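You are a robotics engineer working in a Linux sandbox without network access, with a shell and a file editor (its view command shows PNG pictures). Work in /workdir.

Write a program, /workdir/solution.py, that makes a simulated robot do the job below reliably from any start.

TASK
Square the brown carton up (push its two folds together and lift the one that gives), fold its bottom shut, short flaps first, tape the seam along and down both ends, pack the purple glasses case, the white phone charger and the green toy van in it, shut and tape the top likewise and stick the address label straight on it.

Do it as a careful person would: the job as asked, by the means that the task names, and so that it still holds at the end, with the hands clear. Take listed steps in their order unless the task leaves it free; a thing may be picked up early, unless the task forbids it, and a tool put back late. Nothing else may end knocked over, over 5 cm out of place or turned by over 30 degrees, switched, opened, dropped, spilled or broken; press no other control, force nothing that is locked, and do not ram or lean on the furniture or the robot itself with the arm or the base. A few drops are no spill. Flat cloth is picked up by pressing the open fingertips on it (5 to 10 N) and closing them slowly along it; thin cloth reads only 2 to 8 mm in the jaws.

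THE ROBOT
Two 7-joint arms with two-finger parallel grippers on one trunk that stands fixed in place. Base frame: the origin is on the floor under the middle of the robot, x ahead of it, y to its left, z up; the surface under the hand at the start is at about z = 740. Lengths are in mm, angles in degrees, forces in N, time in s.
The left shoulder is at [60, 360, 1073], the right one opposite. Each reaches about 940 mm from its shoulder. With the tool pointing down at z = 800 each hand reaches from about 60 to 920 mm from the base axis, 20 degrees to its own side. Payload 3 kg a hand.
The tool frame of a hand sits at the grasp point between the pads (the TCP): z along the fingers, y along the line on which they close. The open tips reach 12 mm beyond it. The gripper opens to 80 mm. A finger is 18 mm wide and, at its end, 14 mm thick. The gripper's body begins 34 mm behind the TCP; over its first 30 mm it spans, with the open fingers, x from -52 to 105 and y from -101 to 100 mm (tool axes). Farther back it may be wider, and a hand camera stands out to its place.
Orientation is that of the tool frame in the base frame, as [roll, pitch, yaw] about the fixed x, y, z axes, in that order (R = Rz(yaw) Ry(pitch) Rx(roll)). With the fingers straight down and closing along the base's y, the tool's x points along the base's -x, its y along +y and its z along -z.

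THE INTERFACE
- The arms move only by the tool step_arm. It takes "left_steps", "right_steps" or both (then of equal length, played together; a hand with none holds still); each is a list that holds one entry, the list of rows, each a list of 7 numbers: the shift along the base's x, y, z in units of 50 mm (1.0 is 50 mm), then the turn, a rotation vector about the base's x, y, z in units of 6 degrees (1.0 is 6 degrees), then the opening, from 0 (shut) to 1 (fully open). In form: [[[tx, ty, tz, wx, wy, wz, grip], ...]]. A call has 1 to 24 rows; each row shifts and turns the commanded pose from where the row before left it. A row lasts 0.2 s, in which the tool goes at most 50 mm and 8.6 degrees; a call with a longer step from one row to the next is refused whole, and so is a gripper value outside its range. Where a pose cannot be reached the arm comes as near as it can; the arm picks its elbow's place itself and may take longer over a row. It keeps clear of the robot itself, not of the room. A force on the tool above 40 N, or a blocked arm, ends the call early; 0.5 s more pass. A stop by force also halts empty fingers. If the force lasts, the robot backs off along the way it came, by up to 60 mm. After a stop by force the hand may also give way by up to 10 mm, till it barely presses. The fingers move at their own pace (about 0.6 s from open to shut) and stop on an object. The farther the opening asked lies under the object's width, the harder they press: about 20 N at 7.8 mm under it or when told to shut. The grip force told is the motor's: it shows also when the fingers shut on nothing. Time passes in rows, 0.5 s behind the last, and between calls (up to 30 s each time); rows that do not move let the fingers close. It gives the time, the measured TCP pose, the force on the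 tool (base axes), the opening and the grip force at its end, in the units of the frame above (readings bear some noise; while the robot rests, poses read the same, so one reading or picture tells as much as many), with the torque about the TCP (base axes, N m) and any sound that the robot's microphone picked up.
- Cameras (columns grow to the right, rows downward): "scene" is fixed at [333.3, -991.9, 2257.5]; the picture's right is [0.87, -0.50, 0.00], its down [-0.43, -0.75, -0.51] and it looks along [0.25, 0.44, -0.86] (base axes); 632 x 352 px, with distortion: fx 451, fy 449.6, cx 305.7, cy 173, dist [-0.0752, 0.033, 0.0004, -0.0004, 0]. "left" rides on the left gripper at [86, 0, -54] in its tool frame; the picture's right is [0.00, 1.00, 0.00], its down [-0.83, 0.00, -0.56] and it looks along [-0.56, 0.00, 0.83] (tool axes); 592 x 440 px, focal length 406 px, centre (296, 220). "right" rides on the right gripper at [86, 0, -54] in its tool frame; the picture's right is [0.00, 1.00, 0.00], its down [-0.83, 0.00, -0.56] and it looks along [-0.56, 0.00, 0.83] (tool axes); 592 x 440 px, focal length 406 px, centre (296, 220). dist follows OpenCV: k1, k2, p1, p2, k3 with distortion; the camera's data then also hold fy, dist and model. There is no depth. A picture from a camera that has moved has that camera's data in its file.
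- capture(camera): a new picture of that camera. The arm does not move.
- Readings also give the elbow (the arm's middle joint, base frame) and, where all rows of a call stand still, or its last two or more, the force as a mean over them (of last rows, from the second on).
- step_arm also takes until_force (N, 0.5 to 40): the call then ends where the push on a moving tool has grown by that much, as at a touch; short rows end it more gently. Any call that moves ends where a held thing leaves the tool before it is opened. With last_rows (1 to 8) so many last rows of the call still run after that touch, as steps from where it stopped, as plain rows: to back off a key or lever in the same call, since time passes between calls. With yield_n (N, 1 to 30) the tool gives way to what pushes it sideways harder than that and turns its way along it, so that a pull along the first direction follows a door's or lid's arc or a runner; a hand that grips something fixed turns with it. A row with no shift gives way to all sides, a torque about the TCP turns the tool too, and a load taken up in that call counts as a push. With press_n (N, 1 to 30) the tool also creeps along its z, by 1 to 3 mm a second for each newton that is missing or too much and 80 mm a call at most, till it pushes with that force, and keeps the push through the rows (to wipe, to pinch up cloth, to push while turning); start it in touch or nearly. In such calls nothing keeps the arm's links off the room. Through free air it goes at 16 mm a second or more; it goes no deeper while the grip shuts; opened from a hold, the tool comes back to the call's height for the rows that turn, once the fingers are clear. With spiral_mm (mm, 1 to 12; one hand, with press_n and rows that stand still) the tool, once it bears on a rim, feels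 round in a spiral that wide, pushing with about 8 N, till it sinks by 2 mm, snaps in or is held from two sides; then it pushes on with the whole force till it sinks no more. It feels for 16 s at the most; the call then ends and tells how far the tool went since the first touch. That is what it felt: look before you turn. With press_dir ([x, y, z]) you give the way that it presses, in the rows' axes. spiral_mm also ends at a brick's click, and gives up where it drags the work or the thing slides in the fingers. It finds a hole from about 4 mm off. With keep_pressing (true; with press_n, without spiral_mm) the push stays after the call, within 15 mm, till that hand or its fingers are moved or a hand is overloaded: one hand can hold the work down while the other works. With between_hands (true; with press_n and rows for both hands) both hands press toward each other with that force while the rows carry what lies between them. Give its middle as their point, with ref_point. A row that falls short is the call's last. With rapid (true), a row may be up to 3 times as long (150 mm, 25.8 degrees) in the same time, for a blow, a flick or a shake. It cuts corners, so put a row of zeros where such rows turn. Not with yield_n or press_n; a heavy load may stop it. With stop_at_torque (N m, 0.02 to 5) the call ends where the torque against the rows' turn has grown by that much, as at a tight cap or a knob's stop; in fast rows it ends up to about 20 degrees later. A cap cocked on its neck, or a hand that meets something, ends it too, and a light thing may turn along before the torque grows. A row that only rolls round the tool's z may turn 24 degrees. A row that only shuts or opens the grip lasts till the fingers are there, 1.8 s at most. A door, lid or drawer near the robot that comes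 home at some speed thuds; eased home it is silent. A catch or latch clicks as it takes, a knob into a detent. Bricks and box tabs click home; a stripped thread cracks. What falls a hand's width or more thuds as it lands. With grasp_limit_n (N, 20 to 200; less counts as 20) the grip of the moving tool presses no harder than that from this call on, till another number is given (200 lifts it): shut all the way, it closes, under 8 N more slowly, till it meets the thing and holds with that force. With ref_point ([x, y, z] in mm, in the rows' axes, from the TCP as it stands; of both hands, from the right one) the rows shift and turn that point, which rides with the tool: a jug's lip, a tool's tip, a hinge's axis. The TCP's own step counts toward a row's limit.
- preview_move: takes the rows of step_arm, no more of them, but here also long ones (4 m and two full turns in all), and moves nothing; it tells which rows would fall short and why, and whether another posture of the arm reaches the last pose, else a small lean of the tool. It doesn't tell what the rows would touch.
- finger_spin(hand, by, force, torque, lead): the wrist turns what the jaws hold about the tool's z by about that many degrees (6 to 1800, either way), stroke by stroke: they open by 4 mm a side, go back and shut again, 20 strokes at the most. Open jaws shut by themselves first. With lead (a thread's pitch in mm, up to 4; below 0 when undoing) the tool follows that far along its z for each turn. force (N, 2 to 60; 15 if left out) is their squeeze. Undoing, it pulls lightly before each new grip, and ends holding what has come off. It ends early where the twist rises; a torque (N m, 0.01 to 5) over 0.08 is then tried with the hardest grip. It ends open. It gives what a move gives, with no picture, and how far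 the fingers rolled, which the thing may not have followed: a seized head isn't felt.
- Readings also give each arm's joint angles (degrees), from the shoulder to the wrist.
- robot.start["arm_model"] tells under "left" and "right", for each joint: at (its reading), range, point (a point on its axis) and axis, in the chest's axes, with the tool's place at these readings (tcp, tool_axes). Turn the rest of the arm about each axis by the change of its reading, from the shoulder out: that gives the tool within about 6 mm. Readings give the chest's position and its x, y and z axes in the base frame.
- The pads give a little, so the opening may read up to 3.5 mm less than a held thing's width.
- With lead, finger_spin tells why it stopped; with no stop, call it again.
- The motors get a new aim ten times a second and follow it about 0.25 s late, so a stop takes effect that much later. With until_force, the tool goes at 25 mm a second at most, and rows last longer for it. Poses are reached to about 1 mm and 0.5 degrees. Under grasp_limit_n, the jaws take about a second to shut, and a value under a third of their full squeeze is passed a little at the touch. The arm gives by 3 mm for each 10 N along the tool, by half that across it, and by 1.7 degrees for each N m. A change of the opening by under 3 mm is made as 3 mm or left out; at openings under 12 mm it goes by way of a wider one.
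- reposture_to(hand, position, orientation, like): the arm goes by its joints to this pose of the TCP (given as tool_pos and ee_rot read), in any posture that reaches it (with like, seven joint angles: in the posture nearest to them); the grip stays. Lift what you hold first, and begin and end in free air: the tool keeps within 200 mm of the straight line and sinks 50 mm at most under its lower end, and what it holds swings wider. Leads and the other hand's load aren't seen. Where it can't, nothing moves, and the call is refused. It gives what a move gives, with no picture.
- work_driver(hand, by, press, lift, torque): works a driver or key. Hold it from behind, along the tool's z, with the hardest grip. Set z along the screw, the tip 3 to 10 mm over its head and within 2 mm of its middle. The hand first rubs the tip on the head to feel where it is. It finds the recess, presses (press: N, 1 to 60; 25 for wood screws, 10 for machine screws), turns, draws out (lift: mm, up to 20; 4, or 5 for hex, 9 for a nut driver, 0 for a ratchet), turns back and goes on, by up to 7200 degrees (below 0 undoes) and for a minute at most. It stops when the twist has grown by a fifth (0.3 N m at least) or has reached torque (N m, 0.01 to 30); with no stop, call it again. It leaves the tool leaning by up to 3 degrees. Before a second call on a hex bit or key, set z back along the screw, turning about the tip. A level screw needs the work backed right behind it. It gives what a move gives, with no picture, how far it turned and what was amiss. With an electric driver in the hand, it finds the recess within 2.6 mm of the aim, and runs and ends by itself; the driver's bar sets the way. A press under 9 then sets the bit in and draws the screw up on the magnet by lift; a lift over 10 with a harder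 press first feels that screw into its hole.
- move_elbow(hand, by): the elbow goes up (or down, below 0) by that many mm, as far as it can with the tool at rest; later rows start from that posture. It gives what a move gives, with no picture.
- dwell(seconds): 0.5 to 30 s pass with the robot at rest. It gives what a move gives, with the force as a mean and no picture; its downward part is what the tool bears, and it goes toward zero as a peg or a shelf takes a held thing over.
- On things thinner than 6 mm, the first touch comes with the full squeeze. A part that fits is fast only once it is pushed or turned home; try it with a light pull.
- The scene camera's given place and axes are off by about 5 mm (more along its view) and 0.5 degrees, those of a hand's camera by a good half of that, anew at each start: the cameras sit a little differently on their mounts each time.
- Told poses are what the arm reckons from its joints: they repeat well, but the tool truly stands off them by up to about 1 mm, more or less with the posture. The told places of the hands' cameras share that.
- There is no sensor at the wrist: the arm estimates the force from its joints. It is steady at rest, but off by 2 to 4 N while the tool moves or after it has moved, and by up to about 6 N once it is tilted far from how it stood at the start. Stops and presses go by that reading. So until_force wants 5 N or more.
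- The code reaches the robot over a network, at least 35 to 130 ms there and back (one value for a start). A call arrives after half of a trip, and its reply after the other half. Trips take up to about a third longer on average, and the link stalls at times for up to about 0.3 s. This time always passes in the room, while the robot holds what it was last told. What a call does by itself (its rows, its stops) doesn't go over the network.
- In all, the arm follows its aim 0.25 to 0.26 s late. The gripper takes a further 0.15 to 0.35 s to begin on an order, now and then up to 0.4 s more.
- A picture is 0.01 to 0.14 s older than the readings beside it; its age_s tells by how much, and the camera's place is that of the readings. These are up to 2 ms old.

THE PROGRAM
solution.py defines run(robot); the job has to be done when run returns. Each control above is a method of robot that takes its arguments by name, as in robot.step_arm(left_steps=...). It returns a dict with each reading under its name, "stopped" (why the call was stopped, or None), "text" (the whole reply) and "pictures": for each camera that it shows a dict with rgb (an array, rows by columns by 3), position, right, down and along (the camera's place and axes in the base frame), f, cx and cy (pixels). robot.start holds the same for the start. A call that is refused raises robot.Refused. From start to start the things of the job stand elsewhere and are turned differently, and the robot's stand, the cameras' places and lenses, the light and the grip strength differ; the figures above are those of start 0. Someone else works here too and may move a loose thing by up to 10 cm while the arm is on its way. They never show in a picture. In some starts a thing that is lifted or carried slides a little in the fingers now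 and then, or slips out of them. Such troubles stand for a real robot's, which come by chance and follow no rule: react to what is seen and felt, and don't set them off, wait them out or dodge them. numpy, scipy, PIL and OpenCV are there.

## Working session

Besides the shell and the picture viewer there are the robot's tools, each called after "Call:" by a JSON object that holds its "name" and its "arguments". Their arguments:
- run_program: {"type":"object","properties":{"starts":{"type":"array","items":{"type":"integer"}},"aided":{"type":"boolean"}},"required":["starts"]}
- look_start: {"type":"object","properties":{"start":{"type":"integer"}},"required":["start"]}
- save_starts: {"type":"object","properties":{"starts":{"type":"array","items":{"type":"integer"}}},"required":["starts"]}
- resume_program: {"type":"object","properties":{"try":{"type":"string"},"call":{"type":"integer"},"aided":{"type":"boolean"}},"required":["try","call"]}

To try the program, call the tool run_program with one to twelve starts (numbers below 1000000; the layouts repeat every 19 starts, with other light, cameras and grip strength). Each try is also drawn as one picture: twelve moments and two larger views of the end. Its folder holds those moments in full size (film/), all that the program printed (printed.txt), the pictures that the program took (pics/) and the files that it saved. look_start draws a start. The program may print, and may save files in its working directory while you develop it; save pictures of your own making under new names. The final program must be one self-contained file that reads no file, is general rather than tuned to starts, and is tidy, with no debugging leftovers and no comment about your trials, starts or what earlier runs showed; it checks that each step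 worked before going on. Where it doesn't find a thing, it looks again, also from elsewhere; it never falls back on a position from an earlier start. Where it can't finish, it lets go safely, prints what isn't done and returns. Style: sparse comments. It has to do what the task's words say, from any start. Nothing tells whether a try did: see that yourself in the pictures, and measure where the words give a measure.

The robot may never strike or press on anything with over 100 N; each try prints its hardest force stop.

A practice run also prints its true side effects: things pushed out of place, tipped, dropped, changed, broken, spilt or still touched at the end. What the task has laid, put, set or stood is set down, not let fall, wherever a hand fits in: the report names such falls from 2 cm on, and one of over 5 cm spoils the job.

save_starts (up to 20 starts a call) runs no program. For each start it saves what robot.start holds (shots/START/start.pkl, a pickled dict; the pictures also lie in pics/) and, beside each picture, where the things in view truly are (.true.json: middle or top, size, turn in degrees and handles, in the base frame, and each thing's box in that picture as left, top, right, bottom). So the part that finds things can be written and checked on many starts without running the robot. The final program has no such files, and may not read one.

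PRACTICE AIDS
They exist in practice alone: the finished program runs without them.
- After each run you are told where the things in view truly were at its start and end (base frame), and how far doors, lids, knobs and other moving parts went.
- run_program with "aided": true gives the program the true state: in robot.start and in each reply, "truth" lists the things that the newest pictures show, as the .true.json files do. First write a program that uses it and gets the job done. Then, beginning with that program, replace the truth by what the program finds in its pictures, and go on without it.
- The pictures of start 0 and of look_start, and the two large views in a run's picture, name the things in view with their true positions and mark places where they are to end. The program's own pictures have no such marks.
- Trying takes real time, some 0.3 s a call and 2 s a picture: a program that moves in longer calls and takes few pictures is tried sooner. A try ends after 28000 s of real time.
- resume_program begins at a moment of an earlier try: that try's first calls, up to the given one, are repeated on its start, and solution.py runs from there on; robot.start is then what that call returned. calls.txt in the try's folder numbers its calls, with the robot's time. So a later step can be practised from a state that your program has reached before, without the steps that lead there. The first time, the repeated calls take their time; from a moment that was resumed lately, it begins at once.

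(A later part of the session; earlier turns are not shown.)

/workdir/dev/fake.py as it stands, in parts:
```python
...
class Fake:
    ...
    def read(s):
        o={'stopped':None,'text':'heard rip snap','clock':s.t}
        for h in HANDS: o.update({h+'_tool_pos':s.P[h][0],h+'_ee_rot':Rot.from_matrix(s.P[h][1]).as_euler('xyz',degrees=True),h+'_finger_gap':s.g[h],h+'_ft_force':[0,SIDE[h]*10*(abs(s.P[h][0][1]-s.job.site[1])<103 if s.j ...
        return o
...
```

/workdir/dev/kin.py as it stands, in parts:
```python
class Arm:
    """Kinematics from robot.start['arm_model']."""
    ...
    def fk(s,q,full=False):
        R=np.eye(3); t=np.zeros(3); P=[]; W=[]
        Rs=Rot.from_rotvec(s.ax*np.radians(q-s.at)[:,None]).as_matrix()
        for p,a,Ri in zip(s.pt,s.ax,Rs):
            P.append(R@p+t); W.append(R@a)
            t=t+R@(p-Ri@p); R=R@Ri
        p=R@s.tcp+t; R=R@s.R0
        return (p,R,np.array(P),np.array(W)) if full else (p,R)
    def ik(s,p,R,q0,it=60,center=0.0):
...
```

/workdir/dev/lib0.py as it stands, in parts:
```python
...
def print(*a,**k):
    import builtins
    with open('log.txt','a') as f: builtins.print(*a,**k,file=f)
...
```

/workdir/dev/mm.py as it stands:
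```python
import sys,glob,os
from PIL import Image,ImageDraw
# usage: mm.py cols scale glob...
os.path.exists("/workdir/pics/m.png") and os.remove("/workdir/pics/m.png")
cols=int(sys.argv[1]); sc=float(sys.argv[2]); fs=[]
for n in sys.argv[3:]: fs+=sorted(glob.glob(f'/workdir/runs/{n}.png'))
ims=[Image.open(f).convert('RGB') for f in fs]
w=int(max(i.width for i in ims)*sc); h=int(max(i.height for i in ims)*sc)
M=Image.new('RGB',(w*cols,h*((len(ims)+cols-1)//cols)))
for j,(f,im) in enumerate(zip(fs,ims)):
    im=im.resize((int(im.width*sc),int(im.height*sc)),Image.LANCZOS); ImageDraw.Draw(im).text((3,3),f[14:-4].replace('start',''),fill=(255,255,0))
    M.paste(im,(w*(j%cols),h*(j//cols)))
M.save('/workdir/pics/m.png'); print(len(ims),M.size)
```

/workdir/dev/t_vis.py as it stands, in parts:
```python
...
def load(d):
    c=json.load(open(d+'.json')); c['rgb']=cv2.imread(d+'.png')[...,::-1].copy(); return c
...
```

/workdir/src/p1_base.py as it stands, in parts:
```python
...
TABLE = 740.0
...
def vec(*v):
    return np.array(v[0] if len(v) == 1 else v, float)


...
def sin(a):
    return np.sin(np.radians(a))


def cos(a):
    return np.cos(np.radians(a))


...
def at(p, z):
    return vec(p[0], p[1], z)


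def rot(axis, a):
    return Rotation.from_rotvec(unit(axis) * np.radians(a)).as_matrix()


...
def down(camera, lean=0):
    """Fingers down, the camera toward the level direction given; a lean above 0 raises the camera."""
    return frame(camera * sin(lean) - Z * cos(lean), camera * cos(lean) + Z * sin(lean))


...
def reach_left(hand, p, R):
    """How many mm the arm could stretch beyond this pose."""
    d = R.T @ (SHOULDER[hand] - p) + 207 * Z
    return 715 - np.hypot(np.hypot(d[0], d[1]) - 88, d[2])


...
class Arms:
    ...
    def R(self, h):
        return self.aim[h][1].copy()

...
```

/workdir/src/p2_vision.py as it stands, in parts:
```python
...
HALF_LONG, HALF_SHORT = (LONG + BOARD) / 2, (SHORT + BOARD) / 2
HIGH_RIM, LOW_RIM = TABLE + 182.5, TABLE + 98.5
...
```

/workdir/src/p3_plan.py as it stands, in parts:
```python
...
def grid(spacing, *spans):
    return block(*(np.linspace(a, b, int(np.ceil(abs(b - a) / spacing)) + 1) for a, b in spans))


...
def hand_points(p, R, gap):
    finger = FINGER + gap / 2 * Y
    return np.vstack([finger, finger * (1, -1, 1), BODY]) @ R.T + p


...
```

Call:
{"name": "resume_program", "arguments": {"try": "040_start9", "call": 118, "aided": true}}

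```text
start 9: the program ran to its end; ended at 456 s after 100 calls; force stops 0; side effects: none; picture: runs/043_start9/film.png
truly, at the start (base frame, mm): brown carton middle [735.0, -185.0, 742.0], turned -90.0 degrees; purple glasses case middle [675.0, 5.0, 758.0], turned 2.0 degrees; brown carton inside top [690.0, -185.0, 828.0], turned -90.0 degrees; white phone charger middle [598.0, 195.0, 754.0], turned 123.0 degrees; green toy van middle [699.0, 145.0, 759.0], turned -99.0 degrees; address label middle [875.0, 55.0, 815.0], turned -90.0 degrees; brown carton back bottom flap middle [641.0, -355.0, 752.0], turned to 0.0 degrees (shut 90.0, open 0.0); brown carton right bottom flap middle [645.0, -390.0, 745.0], turned to -0.0 degrees (shut 90.0, open 0.0); brown carton back wall middle [735.0, -355.0, 752.0], turned to 178.0 degrees (shut 90.0, open 0.0); brown carton right wall middle [735.0, -391.0, 745.0], turned to 2.0 degrees (shut 90.0, open 0.0); brown carton front bottom flap middle [641.0, -185.0, 742.0], turned to 0.0 degrees (shut 90.0, open 0.0); brown carton left bottom flap middle [645.0, -150.0, 749.0], turned to 0.0 degrees (shut 90.0, open 0.0); brown carton back top flap middle [829.0, -355.0, 752.0], turned to 0.0 degrees (shut 90.0, open 0.0); brown carton right top flap middle [825.0, -390.0, 745.0], turned to -0.0 degrees (shut 90.0, open 0.0); red tape gun middle [749.0, -596.0, 769.0], turned 10.0 degrees; brown carton left wall middle [735.0, -150.0, 749.0], turned to 2.0 degrees (shut 90.0, open 0.0)
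truly, at the end (base frame, mm): brown carton middle [671.0, -203.0, 792.0], turned -175.0 degrees; purple glasses case middle [659.0, -118.0, 762.0], turned -83.0 degrees; brown carton inside top [662.0, -117.0, 748.0], turned -175.0 degrees; white phone charger middle [564.0, -128.0, 761.0], turned 7.0 degrees; green toy van middle [730.0, -122.0, 766.0], turned -90.0 degrees; address label middle [875.0, 55.0, 815.0], turned -90.0 degrees; brown carton front top flap middle [673.0, -233.0, 874.0], turned to -44.3 degrees (shut 90.0, open 0.0); brown carton left top flap middle [781.0, -105.0, 882.0], turned to -1.3 degrees (shut 90.0, open 0.0); brown carton right top flap middle [531.0, -130.0, 882.0], turned to -8.8 degrees (shut 90.0, open 0.0); brown carton back top flap middle [645.0, -1.0, 874.0], turned to -44.2 degrees (shut 90.0, open 0.0); brown carton back wall middle [648.0, -31.0, 792.0], turned to 92.2 degrees (shut 90.0, open 0.0); brown carton right wall middle [538.0, -128.0, 792.0], turned to 87.8 degrees (shut 90.0, open 0.0); brown carton left wall middle [780.0, -105.0, 792.0], turned to 87.8 degrees (shut 90.0, open 0.0); brown carton front bottom flap middle [666.0, -160.0, 742.0], turned to 90.1 degrees (shut 90.0, open 0.0); brown carton back bottom flap middle [652.0, -74.0, 742.0], turned to 90.1 degrees (shut 90.0, open 0.0); brown carton right bottom flap middle [581.0, -123.0, 746.0], turned to 89.8 degrees (shut 90.0, open 0.0)
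truly, parts that move: brown carton back bottom flap turns from 90 (shut) to 0 (open) degrees: 0 at the start, 0 to 90.3 on the way, 90.1 at the end; brown carton right bottom flap turns from 90 (shut) to 0 (open) degrees: -0 at the start, -0 to 90 on the way, 89.8 at the end; brown carton back wall turns from 90 (shut) to 0 (open) degrees: 178 at the start, 92.2 to 178 on the way, 92.2 at the end; brown carton right wall turns from 90 (shut) to 0 (open) degrees: 2 at the start, 2 to 87.8 on the way, 87.8 at the end; brown carton front bottom flap turns from 90 (shut) to 0 (open) degrees: 0 at the start, 0 to 90.2 on the way, 90.1 at the end; brown carton left bottom flap turns from 90 (shut) to 0 (open) degrees: 0 at the start, 0 to 90 on the way, 89.8 at the end; brown carton back top flap turns from 90 (shut) to 0 (open) degrees: 0 at the start, -45.5 to 1.6 on the way, -44.2 at the end; brown carton right top flap turns from 90 (shut) to 0 (open) degrees: -0 at the start, -8.9 to 1.1 on the way, -8.8 at the end
```

```bash
cd /workdir; cut -c1-170 runs/043_start9/log.txt; ls runs/043_start9/v*.png
```

```text
== turn_over
119 t274 look_from:42 L 610,20,1166 F-2,-1,1 g80 R 610,-278,1166 F0,-1,1 g80 |bbf90 fbf90 lbf90 lw88 rbf90 @642,-130,927 bf1 
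   see carton 0.94 [ 642.6 -129.2    0.    86.6   92. ] true |bbf90 fbf90 lbf90 lw88 rbf90 @642,-130,927 bf1 0.1s
122 t277 turn_over:475 L 642,-16,854 F-1,-3,-4 g80 R 641,-242,853 F4,-1,0 g80 |bbf90 fbf90 lbf90 lw88 rbf90 @642,-130,927 bf1 
123 t279 turn_over:478 L 645,-27,854 F-2,10,-1 g80 R 642,-232,854 F2,-15,1 g80 |bbf90 fbf90 lbf90 lw88 rbf90 @644,-130,927 bf0 
124 t281 turn_over:480 L 645,-26,946 F-1,10,-4 g80 R 643,-231,946 F2,-15,-2 g80 |bbf90 fbf90 lbf90 lw88 rbf90 @644,-129,1018 bf0 
125 t286 turn_over:487 L 642,-28,943 F-2,11,-7 g80 R 641,-231,945 F6,-16,-0 g80 |bbf90 fbf90 lbf90 lw88 rbf90 @708,-130,905 bf-2 
126 t289 turn_over:487 L 641,-28,946 F-4,10,-4 g80 R 641,-233,947 F7,-14,-1 g80 |bbf90 fbf90 lbf90 lw88 rbf90 @640,-130,868 bf-1 
127 t291 turn_over:489 L 641,-28,829 F-4,12,-4 g80 R 641,-233,830 F6,-13,1 g80 |bbf90 fbf90 lbf90 lw88 rbf90 @640,-130,751 bf-1 
128 t294 turn_over:490 L 640,-18,818 F-1,-5,-4 g80 R 639,-241,817 F4,0,1 g80 |bbf90 fbf90 lbf90 lw88 rbf90 @640,-130,742 bf-1 
129 t296 turn_over:491 L 641,82,1018 F-3,-4,-3 g80 R 640,-341,1018 F4,-1,-0 g80 |bbf90 fbf90 lbf90 lw88 rbf90 @640,-130,742 bf-1 
130 t300 turn_over:492 L 610,130,1119 F-1,-1,1 g80 R 609,-388,1119 F-1,0,0 g80 |bbf90 fbf90 lw88 @640,-130,742 bf-1 
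== done turn_over call 131 site [ 640. -130.    0.] edge 535
== spread_top
132 t306 look_from:42 L 610,20,1165 F-0,-1,1 g80 R 608,-278,1166 F0,-2,2 g80 |bbf90 fbf90 lw88 rbf90 @640,-130,742 bf-1 
133 t307 look_from:42 L 610,20,1165 F-0,-1,0 g80 R 608,-278,1166 F0,-2,2 g80 |bbf90 fbf90 lw88 rbf90 @640,-130,742 bf-1 
   see carton 0.91 [ 641.3 -128.7   -0.1    1.9    2.4   -0.7   -0.2] true |bbf90 fbf90 lw88 rbf90 @640,-130,742 bf-1 0.1s
136 t310 spread_top:515 L 641,-66,920 F-1,-1,2 g0 R 640,-189,920 F2,0,3 g0 |bbf90 fbf90 lbf90 lw88 rbf90 @640,-130,742 bf-1 
137 t316 spread_top:516 L 641,-14,966 F-0,-1,-1 g0 R 640,-242,967 F2,-1,1 g0 |bbf90 btf-44 fbf90 ftf-45 lbf90 lw88 rbf90 @639,-128,742 bf-1 
138 t317 spread_top:516 L 641,-14,978 F0,-0,-2 g0 R 640,-242,979 F0,0,1 g0 |bbf90 btf-44 fbf90 ftf-45 lbf90 lw88 rbf90 @639,-128,742 bf-1 
139 t319 look_from:42 L 611,21,1166 F-2,1,1 g80 R 610,-277,1166 F0,0,0 g80 |bbf90 btf-44 fbf90 ftf-45 lw88 rbf90 @639,-128,742 bf-1 
   see carton 0.92 [ 639.3 -126.8    0.3  -45.1  -46.2   -1.4    0.4] true |bbf90 btf-44 fbf90 ftf-45 lw88 rbf90 @639,-128,742 bf-1 0.1s
== done spread_top call 142 site [ 640. -130.    0.] edge 535
== pack_charger
143 t322 look_from:42 L 580,184,896 F-1,0,2 g80 |bbf90 btf-44 ftf-45 lbf90 rbf90 @639,-128,746 bl-88 
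   see charger 0.96 [605.1 201.2  32.4] true ([598.0, 195.0, 754.0], 123.0, 0) 0.0s
145 t324 pick:117 L 583,188,820 F-1,-2,1 g68 |bbf90 btf-44 ftf-45 lbf90 rbf90 @639,-128,746 bl-88 
146 t325 pick:118 L 592,194,797 F-2,-1,2 g68 |bbf90 btf-44 ftf-45 lbf90 rbf90 @639,-128,746 bl-88 
147 t327 pick:118 L 605,202,766 F-2,-1,1 g68 |bbf90 btf-44 ftf-45 lbf90 rbf90 @639,-128,746 bl-88 
148 t330 pick:119 L 605,202,766 F-2,-1,1 g45 |bbf90 btf-44 ftf-45 lbf90 rbf90 @639,-128,746 bl-88 
149 t331 pick:122 L 585,189,815 F-0,-2,1 g45 |bbf90 btf-44 ftf-45 lbf90 rbf90 @639,-128,746 bl-88 
150 t333 pack:531 L 585,189,985 F-2,-1,-0 g45 |bbf90 btf-44 ftf-45 lw88 rbf90 @639,-128,843 tf-1 
151 t334 look_from:42 R 608,-406,1166 F1,-0,1 g80 |bbf90 btf-44 ftf-45 lw88 rbf90 @639,-128,843 tf-1 
   see carton 0.91 [ 641.4 -127.9    0.7  -51.9  -46.9    1.5   -0.1] true |bbf90 btf-44 ftf-45 lw88 rbf90 @639,-128,843 tf-1 0.1s
153 t340 pack:535 L 631,-73,985 F-1,-1,-3 g45 |bbf90 btf-44 ftf-45 lbf90 lw88 rbf90 @639,-128,746 bl-88 
154 t342 pack:535 L 642,-138,985 F-1,-1,-2 g45 |bbf90 btf-44 fbf90 ftf-45 lbf90 lw88 @639,-128,742 bf-1 
155 t345 pack:539 L 643,-138,814 F-1,-1,-1 g45 |bbf90 btf-44 fbf90 ftf-45 lbf90 lw88 rbf90 @639,-128,742 bf-1 
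156 t346 pack:540 L 619,-138,793 F-0,-1,-0 g45 |bbf90 btf-44 fbf90 ftf-45 lbf90 lw88 rbf90 @639,-128,742 bf-1 
157 t347 lower:98 L 620,-138,784 F-1,-2,-2 g45 |bbf90 btf-44 fbf90 ftf-45 lbf90 lw88 rbf90 @639,-128,742 bf-1 
158 t348 lower:99 L 620,-138,774 F-0,-2,-2 g45 |bbf90 btf-44 fbf90 ftf-45 lbf90 lw88 rbf90 @639,-128,742 bf-1 stopped in row 4 (left hand): the force on the tool changed 
159 t350 release:130 L 624,-129,794 F-1,-1,-3 g68 |bbf90 btf-44 fbf90 ftf-45 lbf90 lw88 rbf90 @639,-128,742 bf-1 
160 t353 pack:545 L 656,-138,815 F-2,0,-2 g0 |bbf90 btf-44 fbf90 ftf-45 lbf90 lw88 rbf90 @639,-128,742 bf-1 
161 t354 pack:546 L 656,-139,773 F-2,-0,-0 g0 |bbf90 btf-44 fbf90 ftf-45 lbf90 lw88 rbf90 @640,-128,742 bf-1 
162 t359 pack:547 L 641,-139,785 F-2,-3,-1 g60 |bbf90 btf-44 fbf90 ftf-45 lbf90 lw88 rbf90 @634,-124,742 bf2 
163 t361 pack:548 L 641,-139,1014 F-2,-2,-1 g80 |bbf90 btf-44 fbf90 ftf-45 lbf90 lw88 @634,-124,742 bf2 
   see charger 0.78 [ 552.4 -131.2   90.3] true ([553.0, -130.0, 761.0], 1.0, 0) 0.1s
== done pack_charger call 165 site [ 640. -130.    0.] edge 535
== pack_van
166 t364 look_from:42 L 701,171,902 F-1,-2,-1 g80 |bbf90 btf-44 ftf-45 lbf90 lw88 rbf90 @634,-124,746 bl-86 
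   see toy van 0.94 [699.1 144.8 260.5] true ([699.0, 145.0, 759.0], -99.0, 0) 0.0s
168 t366 pick:117 L 704,170,826 F-0,-3,-1 g60 |bbf90 btf-44 fbf90 ftf-45 lbf90 lw88 rbf90 @634,-124,742 bf2 
169 t367 pick:118 L 701,160,804 F-1,-2,-1 g60 |bbf90 btf-44 fbf90 ftf-45 lbf90 lw88 rbf90 @634,-124,742 bf2 
170 t369 pick:118 L 699,144,772 F-1,-1,-0 g60 |bbf90 btf-44 fbf90 ftf-45 lbf90 lw88 rbf90 @634,-124,742 bf2 
171 t372 pick:119 L 699,145,772 F-1,-1,-0 g35 |bbf90 btf-44 fbf90 ftf-45 lbf90 lw88 rbf90 @634,-124,742 bf2 
172 t373 pick:122 L 703,168,822 F-2,-2,-2 g35 |bbf90 btf-44 fbf90 ftf-45 lbf90 lw88 rbf90 @634,-124,742 bf2 
173 t374 pack:531 L 702,168,984 F-2,-2,-3 g35 |bbf90 btf-44 ftf-45 lbf90 lw88 rbf90 @634,-124,746 bl-86 
174 t376 look_from:42 R 611,-408,1164 F-1,-0,3 g80 |bbf90 btf-44 ftf-45 lbf90 lw88 rbf90 @634,-124,746 bl-86 
   see carton 0.87 [ 637.4 -123.6    2.9  -47.4  -44.8    0.6   -3.2] true |bbf90 btf-44 ftf-45 lbf90 lw88 @634,-124,843 tf2 0.1s
176 t379 pack:535 L 638,-134,984 F-1,-2,-2 g35 |bbf90 btf-44 fbf90 ftf-45 lbf90 lw88 @634,-124,742 bf2 
177 t381 pack:539 L 638,-134,819 F-3,-1,-2 g35 |bbf90 btf-44 fbf90 ftf-45 lbf90 lw88 rbf90 @634,-124,742 bf2 
178 t383 pack:540 L 661,-134,799 F-2,-2,-0 g35 |bbf90 btf-44 fbf90 ftf-45 lbf90 lw88 rbf90 @637,-124,750 bf2 the left forearm leant on something, up to 10 N
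179 t383 lower:98 L 661,-134,791 F-4,-1,-1 g35 |bbf90 btf-44 fbf90 ftf-44 lbf90 lw88 rbf90 @637,-124,750 bf2 the left forearm leant on something, up to 14 N
180 t385 lower:99 L 662,-133,780 F-2,-2,1 g35 |bbf90 btf-46 fbf90 ftf-44 lbf90 lw88 rbf90 @636,-124,743 bf2 the left forearm leant on something, up to 12 N stopped in row
181 t388 release:130 L 656,-124,798 F-1,-2,-1 g60 |bbf90 btf-44 fbf90 ftf-44 lbf90 lw88 rbf90 @628,-117,742 bf5 the left forearm leant on something, up to 4 N
182 t391 pack:545 L 623,-136,814 F-2,-1,-2 g0 |bbf90 fbf90 ftf-44 lbf90 lw88 rbf90 rtf-9 @628,-117,742 bf5 
183 t392 pack:546 L 622,-136,773 F-3,-2,3 g0 |bbf90 btf-44 fbf90 ftf-44 lbf90 lw88 rbf90 rtf-9 @628,-117,742 bf5 
184 t396 pack:547 L 637,-135,784 F-0,-3,-2 g60 |bbf90 btf-44 fbf90 ftf-44 lbf90 lw88 rbf90 rtf-9 @656,-117,742 bf6 the left forearm leant on something, up to 4 N
185 t398 pack:548 L 636,-135,1013 F-0,-1,-2 g80 |bbf90 btf-44 fbf90 ftf-44 lw88 rbf90 rtf-9 @656,-117,742 bf6 
   see toy van 0.81 [ 723.9 -120.   275.4] true ([721.0, -122.0, 766.0], -85.0, 0) 0.1s
== done pack_van call 187 site [ 640. -130.    0.] edge 535
== pack_case
188 t404 look_from:42 L 713,114,994 F0,-0,2 g80 |bbf90 btf-44 ftf-44 lbf90 lw88 rtf-9 @656,-117,843 tf6 
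189 t409 look_from:42 L 765,280,897 F-1,-2,-1 g80 |bbf90 btf-44 ftf-44 lbf90 lw88 rtf-9 @656,-117,843 tf6 
   see glasses case 0.92 [785.5 260.2 135.1] true ([785.0, 259.0, 758.0], -45.0, 0) 0.0s
191 t411 pick:117 L 774,272,820 F-2,-1,-0 g75 |bbf90 btf-44 ftf-44 lbf90 lw88 rbf90 rtf-9 @656,-117,746 bl-82 
192 t412 pick:118 L 781,264,797 F-2,-1,-0 g75 |bbf90 btf-44 ftf-44 lbf90 lw88 rbf90 rtf-9 @656,-117,746 bl-82 
193 t414 pick:118 L 788,258,787 F-2,-1,-0 g75 |bbf90 btf-44 ftf-44 lbf90 lw88 rbf90 rtf-9 @656,-117,746 bl-82 stopped in row 1 (left hand): the force on the tool changed 
194 t416 pick:126 L 769,277,841 F-3,-1,-0 g75 |bbf90 btf-44 ftf-44 lbf90 lw88 rtf-9 @656,-117,843 tf6 
195 t419 look_from:42 L 766,280,899 F-2,-1,1 g80 |bbf90 btf-44 ftf-44 lbf90 lw88 rtf-9 @656,-117,843 tf6 
   see glasses case 0.93 [877.4 235.6 136.6] true ([876.0, 236.0, 758.0], -44.0, 0) 0.0s
197 t421 look_from:42 L 858,254,899 F-2,-1,-0 g80 |bbf90 btf-44 ftf-44 lbf90 lw88 rtf-9 @656,-117,843 tf6 
   see glasses case 0.90 [876.3 237.  136. ] true ([876.0, 236.0, 758.0], -44.0, 0) 0.0s
199 t423 pick:117 L 866,248,822 F-1,-1,-1 g75 |bbf90 btf-44 ftf-44 lbf90 lw88 rtf-9 @656,-117,843 tf6 
200 t424 pick:118 L 872,241,800 F-3,-1,-1 g75 |bbf90 btf-44 ftf-44 lbf90 lw88 rtf-9 @656,-117,843 tf6 
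201 t426 pick:118 L 884,231,769 F-2,-1,0 g75 |bbf90 btf-44 fbf90 ftf-44 lbf90 lw88 rtf-9 @656,-117,742 bf6 
202 t428 pick:119 L 884,230,769 F-2,-1,0 g54 |bbf90 btf-44 fbf90 ftf-44 lbf90 lw88 rtf-9 @656,-117,742 bf6 
203 t430 pick:122 L 867,246,818 F-3,-3,-1 g54 |bbf90 btf-44 ftf-44 lbf90 lw88 rtf-9 @656,-117,843 tf6 
204 t431 pack:531 L 867,247,984 F-1,-1,-2 g54 |btf-44 ftf-44 lw88 rtf-9 @656,-117,843 tf6 
205 t433 look_from:42 R 607,-404,1164 F1,0,2 g80 |btf-44 ftf-44 lw88 rtf-9 @656,-117,843 tf6 
   see carton 0.90 [ 656.5 -115.7    6.6  -51.3  -45.7   -0.9   -9. ] true |btf-44 ftf-44 lw88 rtf-9 @656,-117,843 tf6 0.1s
207 t434 look_from:42 R 626,-396,1164 F-0,-0,2 g80 |btf-44 ftf-44 lbf90 lw88 rtf-9 @656,-117,843 tf6 
   see carton 0.90 [ 657.8 -116.4    7.1  -45.4  -46.1   -0.5  -10. ] true |btf-44 ftf-44 lbf90 lw88 rtf-9 @656,-117,843 tf6 0.1s
209 t440 pack:535 L 688,60,985 F1,-0,-0 g54 |bbf90 btf-44 ftf-44 lbf90 lw88 rtf-9 @656,-117,843 tf6 
210 t445 pack:535 L 660,-127,985 F0,-0,-2 g54 |bbf90 btf-44 fbf90 ftf-44 lbf90 lw88 rtf-9 @656,-117,742 bf6 
211 t447 pack:539 L 660,-127,813 F-2,-3,-3 g54 |bbf90 btf-44 fbf90 ftf-44 lbf90 lw88 rbf90 @656,-117,742 bf6 
212 t448 pack:540 L 660,-128,791 F-1,-3,-2 g54 |bbf90 btf-44 fbf90 ftf-44 lbf90 lw88 rbf90 @656,-117,742 bf6 
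213 t450 lower:98 L 660,-128,783 F-2,-2,-2 g54 |bbf90 btf-44 fbf90 ftf-44 lbf90 lw88 rbf90 @656,-117,742 bf6 
214 t451 lower:99 L 660,-127,780 F-2,-2,-1 g54 |bbf90 btf-44 fbf90 ftf-44 lbf90 lw88 rbf90 @656,-117,742 bf6 stopped in row 3 (left hand): the force on the tool changed b
215 t453 release:130 L 659,-117,801 F-2,-1,-2 g75 |bbf90 btf-44 fbf90 ftf-44 lbf90 lw88 rbf90 @660,-117,742 bf6 
216 t456 pack:548 L 658,-127,1014 F-0,-3,-1 g80 |bbf90 btf-44 fbf90 ftf-44 lw88 rbf90 rtf-9 @660,-117,742 bf6 
   see glasses case 0.84 [ 660.8 -114.6   97.6] true ([659.0, -118.0, 762.0], -83.0, 0) 0.1s
== done pack_case call 218 site [ 640. -130.    0.] edge 535
runs/043_start9/v120l.png
runs/043_start9/v121r.png
runs/043_start9/v131s.png
runs/043_start9/v134l.png
runs/043_start9/v135r.png
runs/043_start9/v140l.png
runs/043_start9/v141r.png
runs/043_start9/v142s.png
runs/043_start9/v144l.png
runs/043_start9/v152r.png
runs/043_start9/v164l.png
runs/043_start9/v165s.png
runs/043_start9/v167l.png
runs/043_start9/v175r.png
runs/043_start9/v186l.png
runs/043_start9/v187s.png
runs/043_start9/v190l.png
runs/043_start9/v196l.png
runs/043_start9/v198l.png
runs/043_start9/v206r.png
runs/043_start9/v208r.png
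runs/043_start9/v217l.png
runs/043_start9/v218s.png
```

```bash
cd /workdir; python3 dev/mm.py 3 0.95 043_start9/v164l 043_start9/v186l 043_start9/v217l 043_start9/v187s 043_start9/v196l 043_start9/v218s; python3 - <<'E'
import json
for n in ('v164l','v186l','v217l'):
    T=json.load(open(f'/workdir/runs/043_start9/{n}.json'))['truth']
    for k in('white phone charger','green toy van','purple glasses case'):
        if k in T: print(n,T[k])
E
```

```text
6 (1800, 836)
v164l {'name': 'white phone charger', 'centre': [553.0, -130.0, 761.0], 'size': [46.0, 68.0, 28.0], 'yaw': 1.0, 'tilt': 0, 'foot_top_z': [747.0, 775.0]}
v164l {'name': 'purple glasses case', 'centre': [785.0, 259.0, 758.0], 'size': [150.0, 54.0, 36.0], 'yaw': -45.0, 'tilt': 0, 'foot_top_z': [740.0, 776.0]}
v186l {'name': 'white phone charger', 'centre': [561.0, -128.0, 761.0], 'size': [46.0, 68.0, 28.0], 'yaw': 6.0, 'tilt': 0, 'foot_top_z': [747.0, 775.0]}
v186l {'name': 'green toy van', 'centre': [721.0, -122.0, 766.0], 'size': [84.0, 39.0, 38.0], 'yaw': -85.0, 'tilt': 0, 'foot_top_z': [747.0, 785.0]}
v186l {'name': 'purple glasses case', 'centre': [785.0, 259.0, 758.0], 'size': [150.0, 54.0, 36.0], 'yaw': -45.0, 'tilt': 0, 'foot_top_z': [740.0, 776.0]}
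v217l {'name': 'white phone charger', 'centre': [564.0, -128.0, 761.0], 'size': [46.0, 68.0, 28.0], 'yaw': 7.0, 'tilt': 0, 'foot_top_z': [747.0, 775.0]}
v217l {'name': 'green toy van', 'centre': [730.0, -122.0, 766.0], 'size': [84.0, 39.0, 38.0], 'yaw': -90.0, 'tilt': 0, 'foot_top_z': [747.0, 785.0]}
v217l {'name': 'purple glasses case', 'centre': [659.0, -118.0, 762.0], 'size': [150.0, 54.0, 36.0], 'yaw': -83.0, 'tilt': 0, 'foot_top_z': [744.0, 780.0]}
```

View /workdir/pics/m.png

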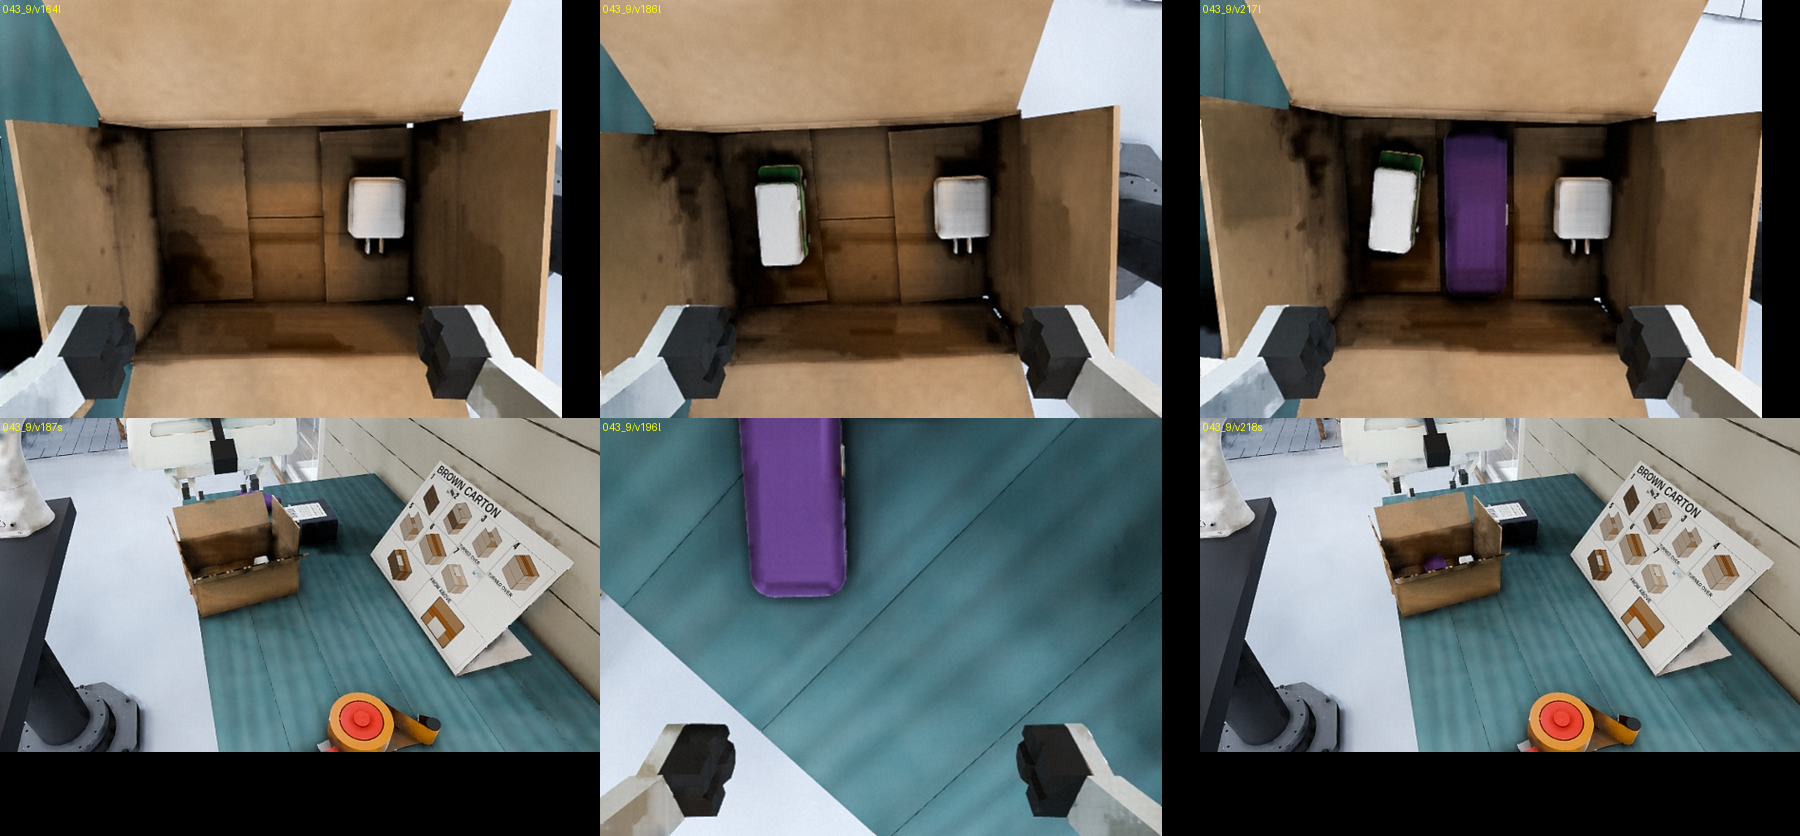

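```bash
cd /workdir; tail -3 runs/043_start9/calls.txt | cut -c1-300; cat > dev/t_wrist.py <<'E'
import pickle
for f in('p1_base','p2_vision','p3_plan'): exec(open(f'/workdir/src/{f}.py').read())
A=vec; Rot=Rotation
exec(open('/workdir/dev/kin.py').read())
np.set_printoptions(precision=0,suppress=True,linewidth=200)
S=pickle.load(open('/workdir/shots/9/start.pkl','rb')); arm=Arm(S,'left')
def flaps(c,yaw,sa=0,la=-44):
    G=rot(Z,yaw); n=vec([(-HALF_LONG+r*sin(sa),y,LOW_RIM+r*cos(sa)) for r in range(0,87,8) for y in range(-84,85,8)])@G.T+at(c,0)
    l=vec([(x,HALF_SHORT-r*sin(la),LOW_RIM+3.5+r*cos(la)) for r in range(0,87,8) for x in range(-119,120,8)])@G.T+at(c,0)
    return n,l
def seg(P,a,b):
    t=np.clip((P-a)@(b-a)/((b-a)@(b-a)),0,1); return np.linalg.norm(P-a-t[:,None]*(b-a),axis=1).min()
def test(name,c,yaw,dx,z,roll,lean=25,dy=-11,j3=0):
    G=rot(Z,yaw); R=rot(G@Y,roll)@down(-G@Y,lean); p=at(c,TABLE+z)+G@vec(dx,dy,0)
    q,e=arm.ik(p,R,A(-35,45,j3,80,-20,60,100),center=0); _,_,P,W=arm.fk(q,True)
    w=p-207*R[:,2]; ax=W[5]; j6=P[5]+ax*((w-P[5])@ax)
    n,l=flaps(c,yaw)
    print(name,'err%.0f'%e,'q',q,'j6',j6,'ax',ax*100,[['%.0f'%(seg(F,j6-s*70*ax,j6+s*10*ax)-50) for F in (n,l)] for s in(1,-1)])
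for j3 in(0,20):
  test('van 178 contact',(637,-124),2,23,59,-14,j3=j3)
  test('van 177 free',(635,-124),2,0,79,0,j3=j3)
  test('pusher 183 free',(628,-117),5,-8,33,0,dy=-19,j3=j3)
  test('pusher 162 free',(636,-126),1,-10,33,0,j3=j3)
  test('charger',(639,-128),0,-23,34,14,j3=j3)
  test('case',(656,-117),6,0,40,0,j3=j3)
  for c in((640,-130),(640,-205),(679,-130)):
    test('level 14',c,0,14,39,0,j3=j3); test('level -12',c,0,-12,33,0,j3=j3); test('rolled pusher',c,0,-25,38,12,j3=j3)
E
python3 dev/t_wrist.py
```

```text
216 455.9 s step_arm
217 456.0 s capture
218 456.2 s capture
van 178 contact err0 q [ 27.  55.  15.  88.   4.  13. 118.] j6 [539. -14. 945.] ax [ 51.  82. -25.] [['-13', '-2'], ['-7', '-15']]
van 177 free err0 q [ 21.  52.  21.  87.   7.  28. 118.] j6 [553. -12. 989.] ax [ 45.  81. -37.] [['36', '38'], ['37', '19']]
pusher 183 free err0 q [ 24.  56.  19.  88.  10.  22. 119.] j6 [534. -18. 943.] ax [ 41.  83. -37.] [['-9', '-2'], ['-5', '-26']]
pusher 162 free err0 q [ 21.  58.  23.  86.   5.  25. 118.] j6 [546. -13. 943.] ax [ 46.  81. -37.] [['-9', '-5'], ['-4', '-23']]
charger err0 q [ 18.  62.  27.  77.   7.  43. 118.] j6 [582. -13. 957.] ax [ 37.  80. -48.] [['26', '7'], ['28', '-14']]
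case err0 q [ 23.  58.  18.  81.  10.  27. 119.] j6 [567. -11. 950.] ax [ 40.  84. -37.] [['2', '0'], ['8', '-16']]
level 14 err0 q [ 21.  61.  23.  78.   3.  30. 117.] j6 [576. -17. 949.] ax [ 46.  80. -38.] [['10', '1'], ['17', '-17']]
level -12 err0 q [ 21.  58.  23.  84.   4.  26. 118.] j6 [550. -17. 943.] ax [ 46.  80. -37.] [['-9', '-5'], ['-5', '-22']]
rolled pusher err0 q [ 18.  60.  26.  79.   7.  40. 119.] j6 [574. -15. 960.] ax [ 39.  80. -46.] [['21', '9'], ['23', '-11']]
level 14 err0 q [ 34.  70.  13.  56.  12.  39. 119.] j6 [577. -90. 948.] ax [ 48.  79. -37.] [['9', '-1'], ['18', '-17']]
level -12 err0 q [ 34.  66.  14.  66.  12.  34. 119.] j6 [551. -90. 943.] ax [ 48.  79. -37.] [['-10', '-6'], ['-4', '-22']]
rolled pusher err0 q [ 34.  68.  13.  58.  19.  49. 119.] j6 [575. -90. 960.] ax [ 40.  79. -46.] [['21', '9'], ['24', '-11']]
level 14 err0 q [ 21.  68.  23.  64.   1.  38. 117.] j6 [614. -17. 950.] ax [ 45.  81. -38.] [['11', '1'], ['16', '-17']]
level -12 err0 q [ 21.  64.  23.  73.   2.  32. 117.] j6 [589. -17. 943.] ax [ 46.  81. -38.] [['-9', '-5'], ['-5', '-22']]
rolled pusher err0 q [ 19.  67.  26.  66.   5.  47. 119.] j6 [613. -15. 960.] ax [ 39.  80. -46.] [['21', '9'], ['23', '-11']]
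van 178 contact err0 q [ 27.  55.  14.  88.   5.  13. 117.] j6 [539. -14. 946.] ax [ 50.  82. -25.] [['-13', '-2'], ['-8', '-15']]
van 177 free err0 q [ 23.  52.  20.  87.  10.  28. 117.] j6 [552. -14. 990.] ax [ 42.  82. -38.] [['37', '39'], ['37', '19']]
pusher 183 free err0 q [ 24.  56.  19.  88.  10.  22. 119.] j6 [534. -18. 943.] ax [ 41.  83. -37.] [['-9', '-2'], ['-5', '-26']]
pusher 162 free err0 q [ 20.  58.  23.  86.   4.  25. 119.] j6 [547. -13. 943.] ax [ 47.  80. -37.] [['-9', '-6'], ['-3', '-22']]
charger err0 q [ 18.  62.  26.  77.   8.  43. 118.] j6 [582. -14. 958.] ax [ 37.  80. -48.] [['26', '7'], ['28', '-14']]
case err0 q [ 23.  58.  18.  81.  10.  27. 119.] j6 [567. -11. 950.] ax [ 40.  84. -37.] [['2', '0'], ['8', '-16']]
level 14 err0 q [ 20.  61.  24.  78.   2.  30. 118.] j6 [576. -16. 949.] ax [ 47.  80. -37.] [['10', '0'], ['17', '-17']]
level -12 err0 q [ 20.  59.  24.  84.   3.  26. 118.] j6 [550. -16. 943.] ax [ 47.  80. -37.] [['-10', '-5'], ['-5', '-22']]
rolled pusher err0 q [ 18.  60.  26.  79.   8.  40. 118.] j6 [574. -16. 961.] ax [ 38.  80. -46.] [['22', '10'], ['23', '-11']]
level 14 err0 q [ 35.  70.  12.  56.  13.  39. 118.] j6 [576. -91. 949.] ax [ 48.  80. -37.] [['10', '-0'], ['17', '-17']]
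level -12 err0 q [ 35.  66.  13.  66.  14.  34. 118.] j6 [550. -91. 943.] ax [ 47.  80. -37.] [['-10', '-5'], ['-5', '-22']]
rolled pusher err0 q [ 34.  68.  13.  58.  20.  49. 119.] j6 [575. -90. 960.] ax [ 39.  80. -46.] [['21', '9'], ['24', '-11']]
level 14 err0 q [ 20.  68.  25.  64.  -1.  38. 118.] j6 [615. -16. 949.] ax [ 47.  80. -37.] [['10', '0'], ['17', '-17']]
level -12 err0 q [ 20.  64.  24.  73.   1.  32. 118.] j6 [589. -16. 943.] ax [ 47.  80. -37.] [['-10', '-5'], ['-5', '-22']]
rolled pusher err0 q [ 19.  66.  25.  66.   6.  47. 118.] j6 [613. -16. 960.] ax [ 38.  80. -46.] [['22', '10'], ['23', '-11']]
```

```bash
cd /workdir; python3 - <<'E'
s=open('dev/t_wrist.py').read()
s=s[:s.index('for j3 in')].replace("print(name,'err%.0f'%e,'q',q,'j6',j6,'ax',ax*100,","H=np.vstack([hand_points(p,R,60),grid(4,(76,108),(-16,16),(-77,-45))@R.T+p]); L=(H-at(c,0))@G; cam=((L[:,1]+86.75+L[:,2]-LOW_RIM-3.5)*.707-1.75)[L[:,2]>LOW_RIM].min(); low=L[L[:,2]<LOW_RIM+5]\n    print(name,'err%.0f'%e,'q7 %.0f'%q[6],'reach %.0f'%reach_left('left',p,R),'up %.0f'%reach_left('left',at(p,985),R),'cam %.0f'%cam,'walls',120-np.abs(low[:,0]).max()//1,85-np.abs(low[:,1]).max()//1,'floor %.0f'%(L[:,2].min()-TABLE),")
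s+='''
for lean,dy in((25,-11),(18,3),(15,7)):
  for c in((640,-130),(640,-205),(679,-130)):
    print(lean,dy,c)
    for n,*k in(('van',23,39,-14),('van10',21,39,-10),('push',-14,33,0),('charger',-23,34,14)): test('  '+n,c,0,*k,lean=lean,dy=dy)
'''
open('dev/t_wrist.py','w').write(s)
E
python3 dev/t_wrist.py; grep -h "done survey" runs/03[6-9]*/log.txt | sort | uniq -c; python3 dev/fake.py noik 0 1 2 3 4 5 6 7 8 10 11 12 13 15 17 18 2>&1 | grep -e site | cut -c1-120
```

```text
25 -11 (640, -130)
  van err0 q7 117 reach 83 up 98 cam 8 walls 4.0 16.0 floor 14 [['-32', '-18'], ['-18', '-34']]
  van10 err0 q7 118 reach 78 up 90 cam 10 walls 3.0 16.0 floor 17 [['-20', '-13'], ['-8', '-28']]
  push err0 q7 118 reach 85 up 94 cam 8 walls 4.0 16.0 floor 18 [['-10', '-5'], ['-6', '-22']]
  charger err0 q7 119 reach 61 up 66 cam 5 walls 4.0 11.0 floor 9 [['26', '7'], ['28', '-14']]
25 -11 (640, -205)
  van err0 q7 119 reach 36 up 50 cam 8 walls 4.0 16.0 floor 14 [['-33', '-20'], ['-16', '-34']]
  van10 err0 q7 119 reach 31 up 43 cam 10 walls 3.0 16.0 floor 17 [['-20', '-14'], ['-7', '-28']]
  push err0 q7 119 reach 38 up 48 cam 8 walls 4.0 16.0 floor 18 [['-11', '-6'], ['-6', '-22']]
  charger err0 q7 119 reach 16 up 22 cam 5 walls 4.0 11.0 floor 9 [['26', '6'], ['28', '-14']]
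25 -11 (679, -130)
  van err0 q7 117 reach 52 up 66 cam 8 walls 4.0 16.0 floor 14 [['-32', '-18'], ['-19', '-34']]
  van10 err0 q7 117 reach 47 up 59 cam 10 walls 3.0 16.0 floor 17 [['-19', '-13'], ['-9', '-28']]
  push err0 q7 117 reach 54 up 63 cam 8 walls 4.0 16.0 floor 18 [['-10', '-5'], ['-7', '-22']]
  charger err0 q7 119 reach 29 up 34 cam 5 walls 4.0 11.0 floor 9 [['26', '6'], ['28', '-14']]
18 3 (640, -130)
  van err0 q7 117 reach 84 up 95 cam 4 walls 5.0 9.0 floor 15 [['-23', '-3'], ['-18', '-18']]
  van10 err0 q7 117 reach 78 up 86 cam 5 walls 4.0 9.0 floor 17 [['-11', '4'], ['-7', '-12']]
  push err0 q7 119 reach 84 up 88 cam 4 walls 4.0 9.0 floor 19 [['-1', '11'], ['0', '-6']]
  charger err0 q7 119 reach 56 up 57 cam 0 walls 5.0 3.0 floor 10 [['35', '23'], ['37', '1']]
18 3 (640, -205)
  van err0 q7 119 reach 37 up 47 cam 4 walls 5.0 9.0 floor 15 [['-24', '-4'], ['-17', '-18']]
  van10 err0 q7 119 reach 31 up 39 cam 5 walls 4.0 9.0 floor 17 [['-12', '3'], ['-5', '-12']]
  push err0 q7 118 reach 36 up 41 cam 4 walls 4.0 9.0 floor 19 [['-1', '11'], ['0', '-6']]
  charger err0 q7 118 reach 11 up 12 cam 0 walls 5.0 3.0 floor 10 [['35', '23'], ['36', '1']]
18 3 (679, -130)
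  van err0 q7 117 reach 53 up 63 cam 4 walls 5.0 9.0 floor 15 [['-23', '-3'], ['-18', '-18']]
  van10 err0 q7 119 reach 47 up 55 cam 5 walls 4.0 9.0 floor 17 [['-12', '2'], ['-5', '-12']]
  push err0 q7 118 reach 53 up 57 cam 4 walls 4.0 9.0 floor 19 [['-1', '11'], ['0', '-6']]
  charger err0 q7 119 reach 25 up 25 cam 0 walls 5.0 3.0 floor 10 [['35', '23'], ['37', '1']]
15 7 (640, -130)
  van err0 q7 119 reach 83 up 92 cam 1 walls 5.0 4.0 floor 15 [['-21', '4'], ['-16', '-11']]
  van10 err0 q7 119 reach 77 up 83 cam 2 walls 4.0 8.0 floor 18 [['-9', '10'], ['-4', '-5']]
  push err0 q7 118 reach 81 up 84 cam 1 walls 4.0 4.0 floor 19 [['2', '19'], ['3', '-0']]
  charger err0 q7 119 reach 53 up 52 cam -3 walls 5.0 0.0 floor 10 [['38', '30'], ['40', '6']]
15 7 (640, -205)
  van err0 q7 117 reach 35 up 44 cam 1 walls 5.0 4.0 floor 15 [['-20', '5'], ['-17', '-12']]
  van10 err0 q7 119 reach 30 up 36 cam 2 walls 4.0 8.0 floor 18 [['-9', '10'], ['-4', '-5']]
  push err0 q7 119 reach 34 up 37 cam 1 walls 4.0 4.0 floor 19 [['2', '18'], ['3', '-0']]
  charger err0 q7 119 reach 7 up 7 cam -3 walls 5.0 0.0 floor 10 [['39', '30'], ['40', '6']]
15 7 (679, -130)
  van err0 q7 119 reach 52 up 61 cam 1 walls 5.0 4.0 floor 15 [['-21', '4'], ['-17', '-11']]
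  van10 err0 q7 119 reach 46 up 52 cam 2 walls 4.0 8.0 floor 18 [['-9', '10'], ['-4', '-5']]
  push err0 q7 118 reach 50 up 53 cam 1 walls 4.0 4.0 floor 19 [['2', '19'], ['3', '-0']]
  charger err0 q7 118 reach 21 up 20 cam -3 walls 5.0 0.0 floor 10 [['39', '31'], ['40', '6']]
      1 == done survey call 13 site [ 640. -130.    0.] edge 535
      1 == done survey call 4 site [ 640.  -201.3    0. ] edge 528
      1 == done survey call 4 site [ 640. -130.    0.] edge 530
      1 == done survey call 4 site [ 640. -130.    0.] edge 535
      1 == done survey call 4 site [ 640. -130.    0.] edge 536
      1 == done survey call 4 site [ 640. -201.    0.] edge 528
  carton [ 722. -310.  -98.    2.] -> [ 712. -246.  -90.   18.] site [ 640. -130.    0.]
  carton [ 768. -314.  -80.    2.] -> [ 698. -230.  -90.   18.] site [ 640. -130.    0.]
  carton [ 680. -273.  -85.    2.] -> [ 660. -179.  -85.   18.] site [ 640. -130.    0.]
  carton [ 735. -270.  -90.    2.] -> [ 695. -246.  -90.   18.] site [ 640. -130.    0.]
  carton [ 669. -299.  -89.    2.] -> [ 649. -215.  -89.   18.] site [ 640. -130.    0.]
  carton [ 735. -270.  -90.    2.] -> [ 695. -246.  -90.   18.] site [ 640. -130.    0.]
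  carton [ 735. -370.  -90.    2.] -> [ 695. -336.  -90.   18.] site [ 640. -205.    0.]
  carton [ 701. -297. -107.    2.] -> [ 661. -263.  -90.   18.] site [ 640. -130.    0.]
  carton [ 720. -279. -110.    2.] -> [ 650. -255.  -90.   18.] site [ 640. -168.    0.]
  carton [ 753. -311.  -81.    2.] -> [ 723. -217.  -90.   18.] site [ 640. -130.    0.]
  carton [ 683. -211. -100.    2.] -> [ 653. -187.  -90.   18.] site [ 640. -130.    0.]
  carton [ 667. -305.  -92.    2.] -> [ 657. -231.  -92.   18.] site [ 640. -175.    0.]
  carton [ 705. -259. -111.    2.] -> [ 655. -255.  -90.   18.] site [ 640. -130.    0.]
  carton [ 735. -320.  -90.    2.] -> [ 695. -296.  -90.   18.] site [ 640. -155.    0.]
  carton [ 735. -370.  -90.    2.] -> [ 685. -346.  -90.   18.] site [ 640. -205.    0.]
  carton [ 717. -348.  -80.    2.] -> [ 687. -254.  -90.   18.] site [ 640. -130.    0.]
```

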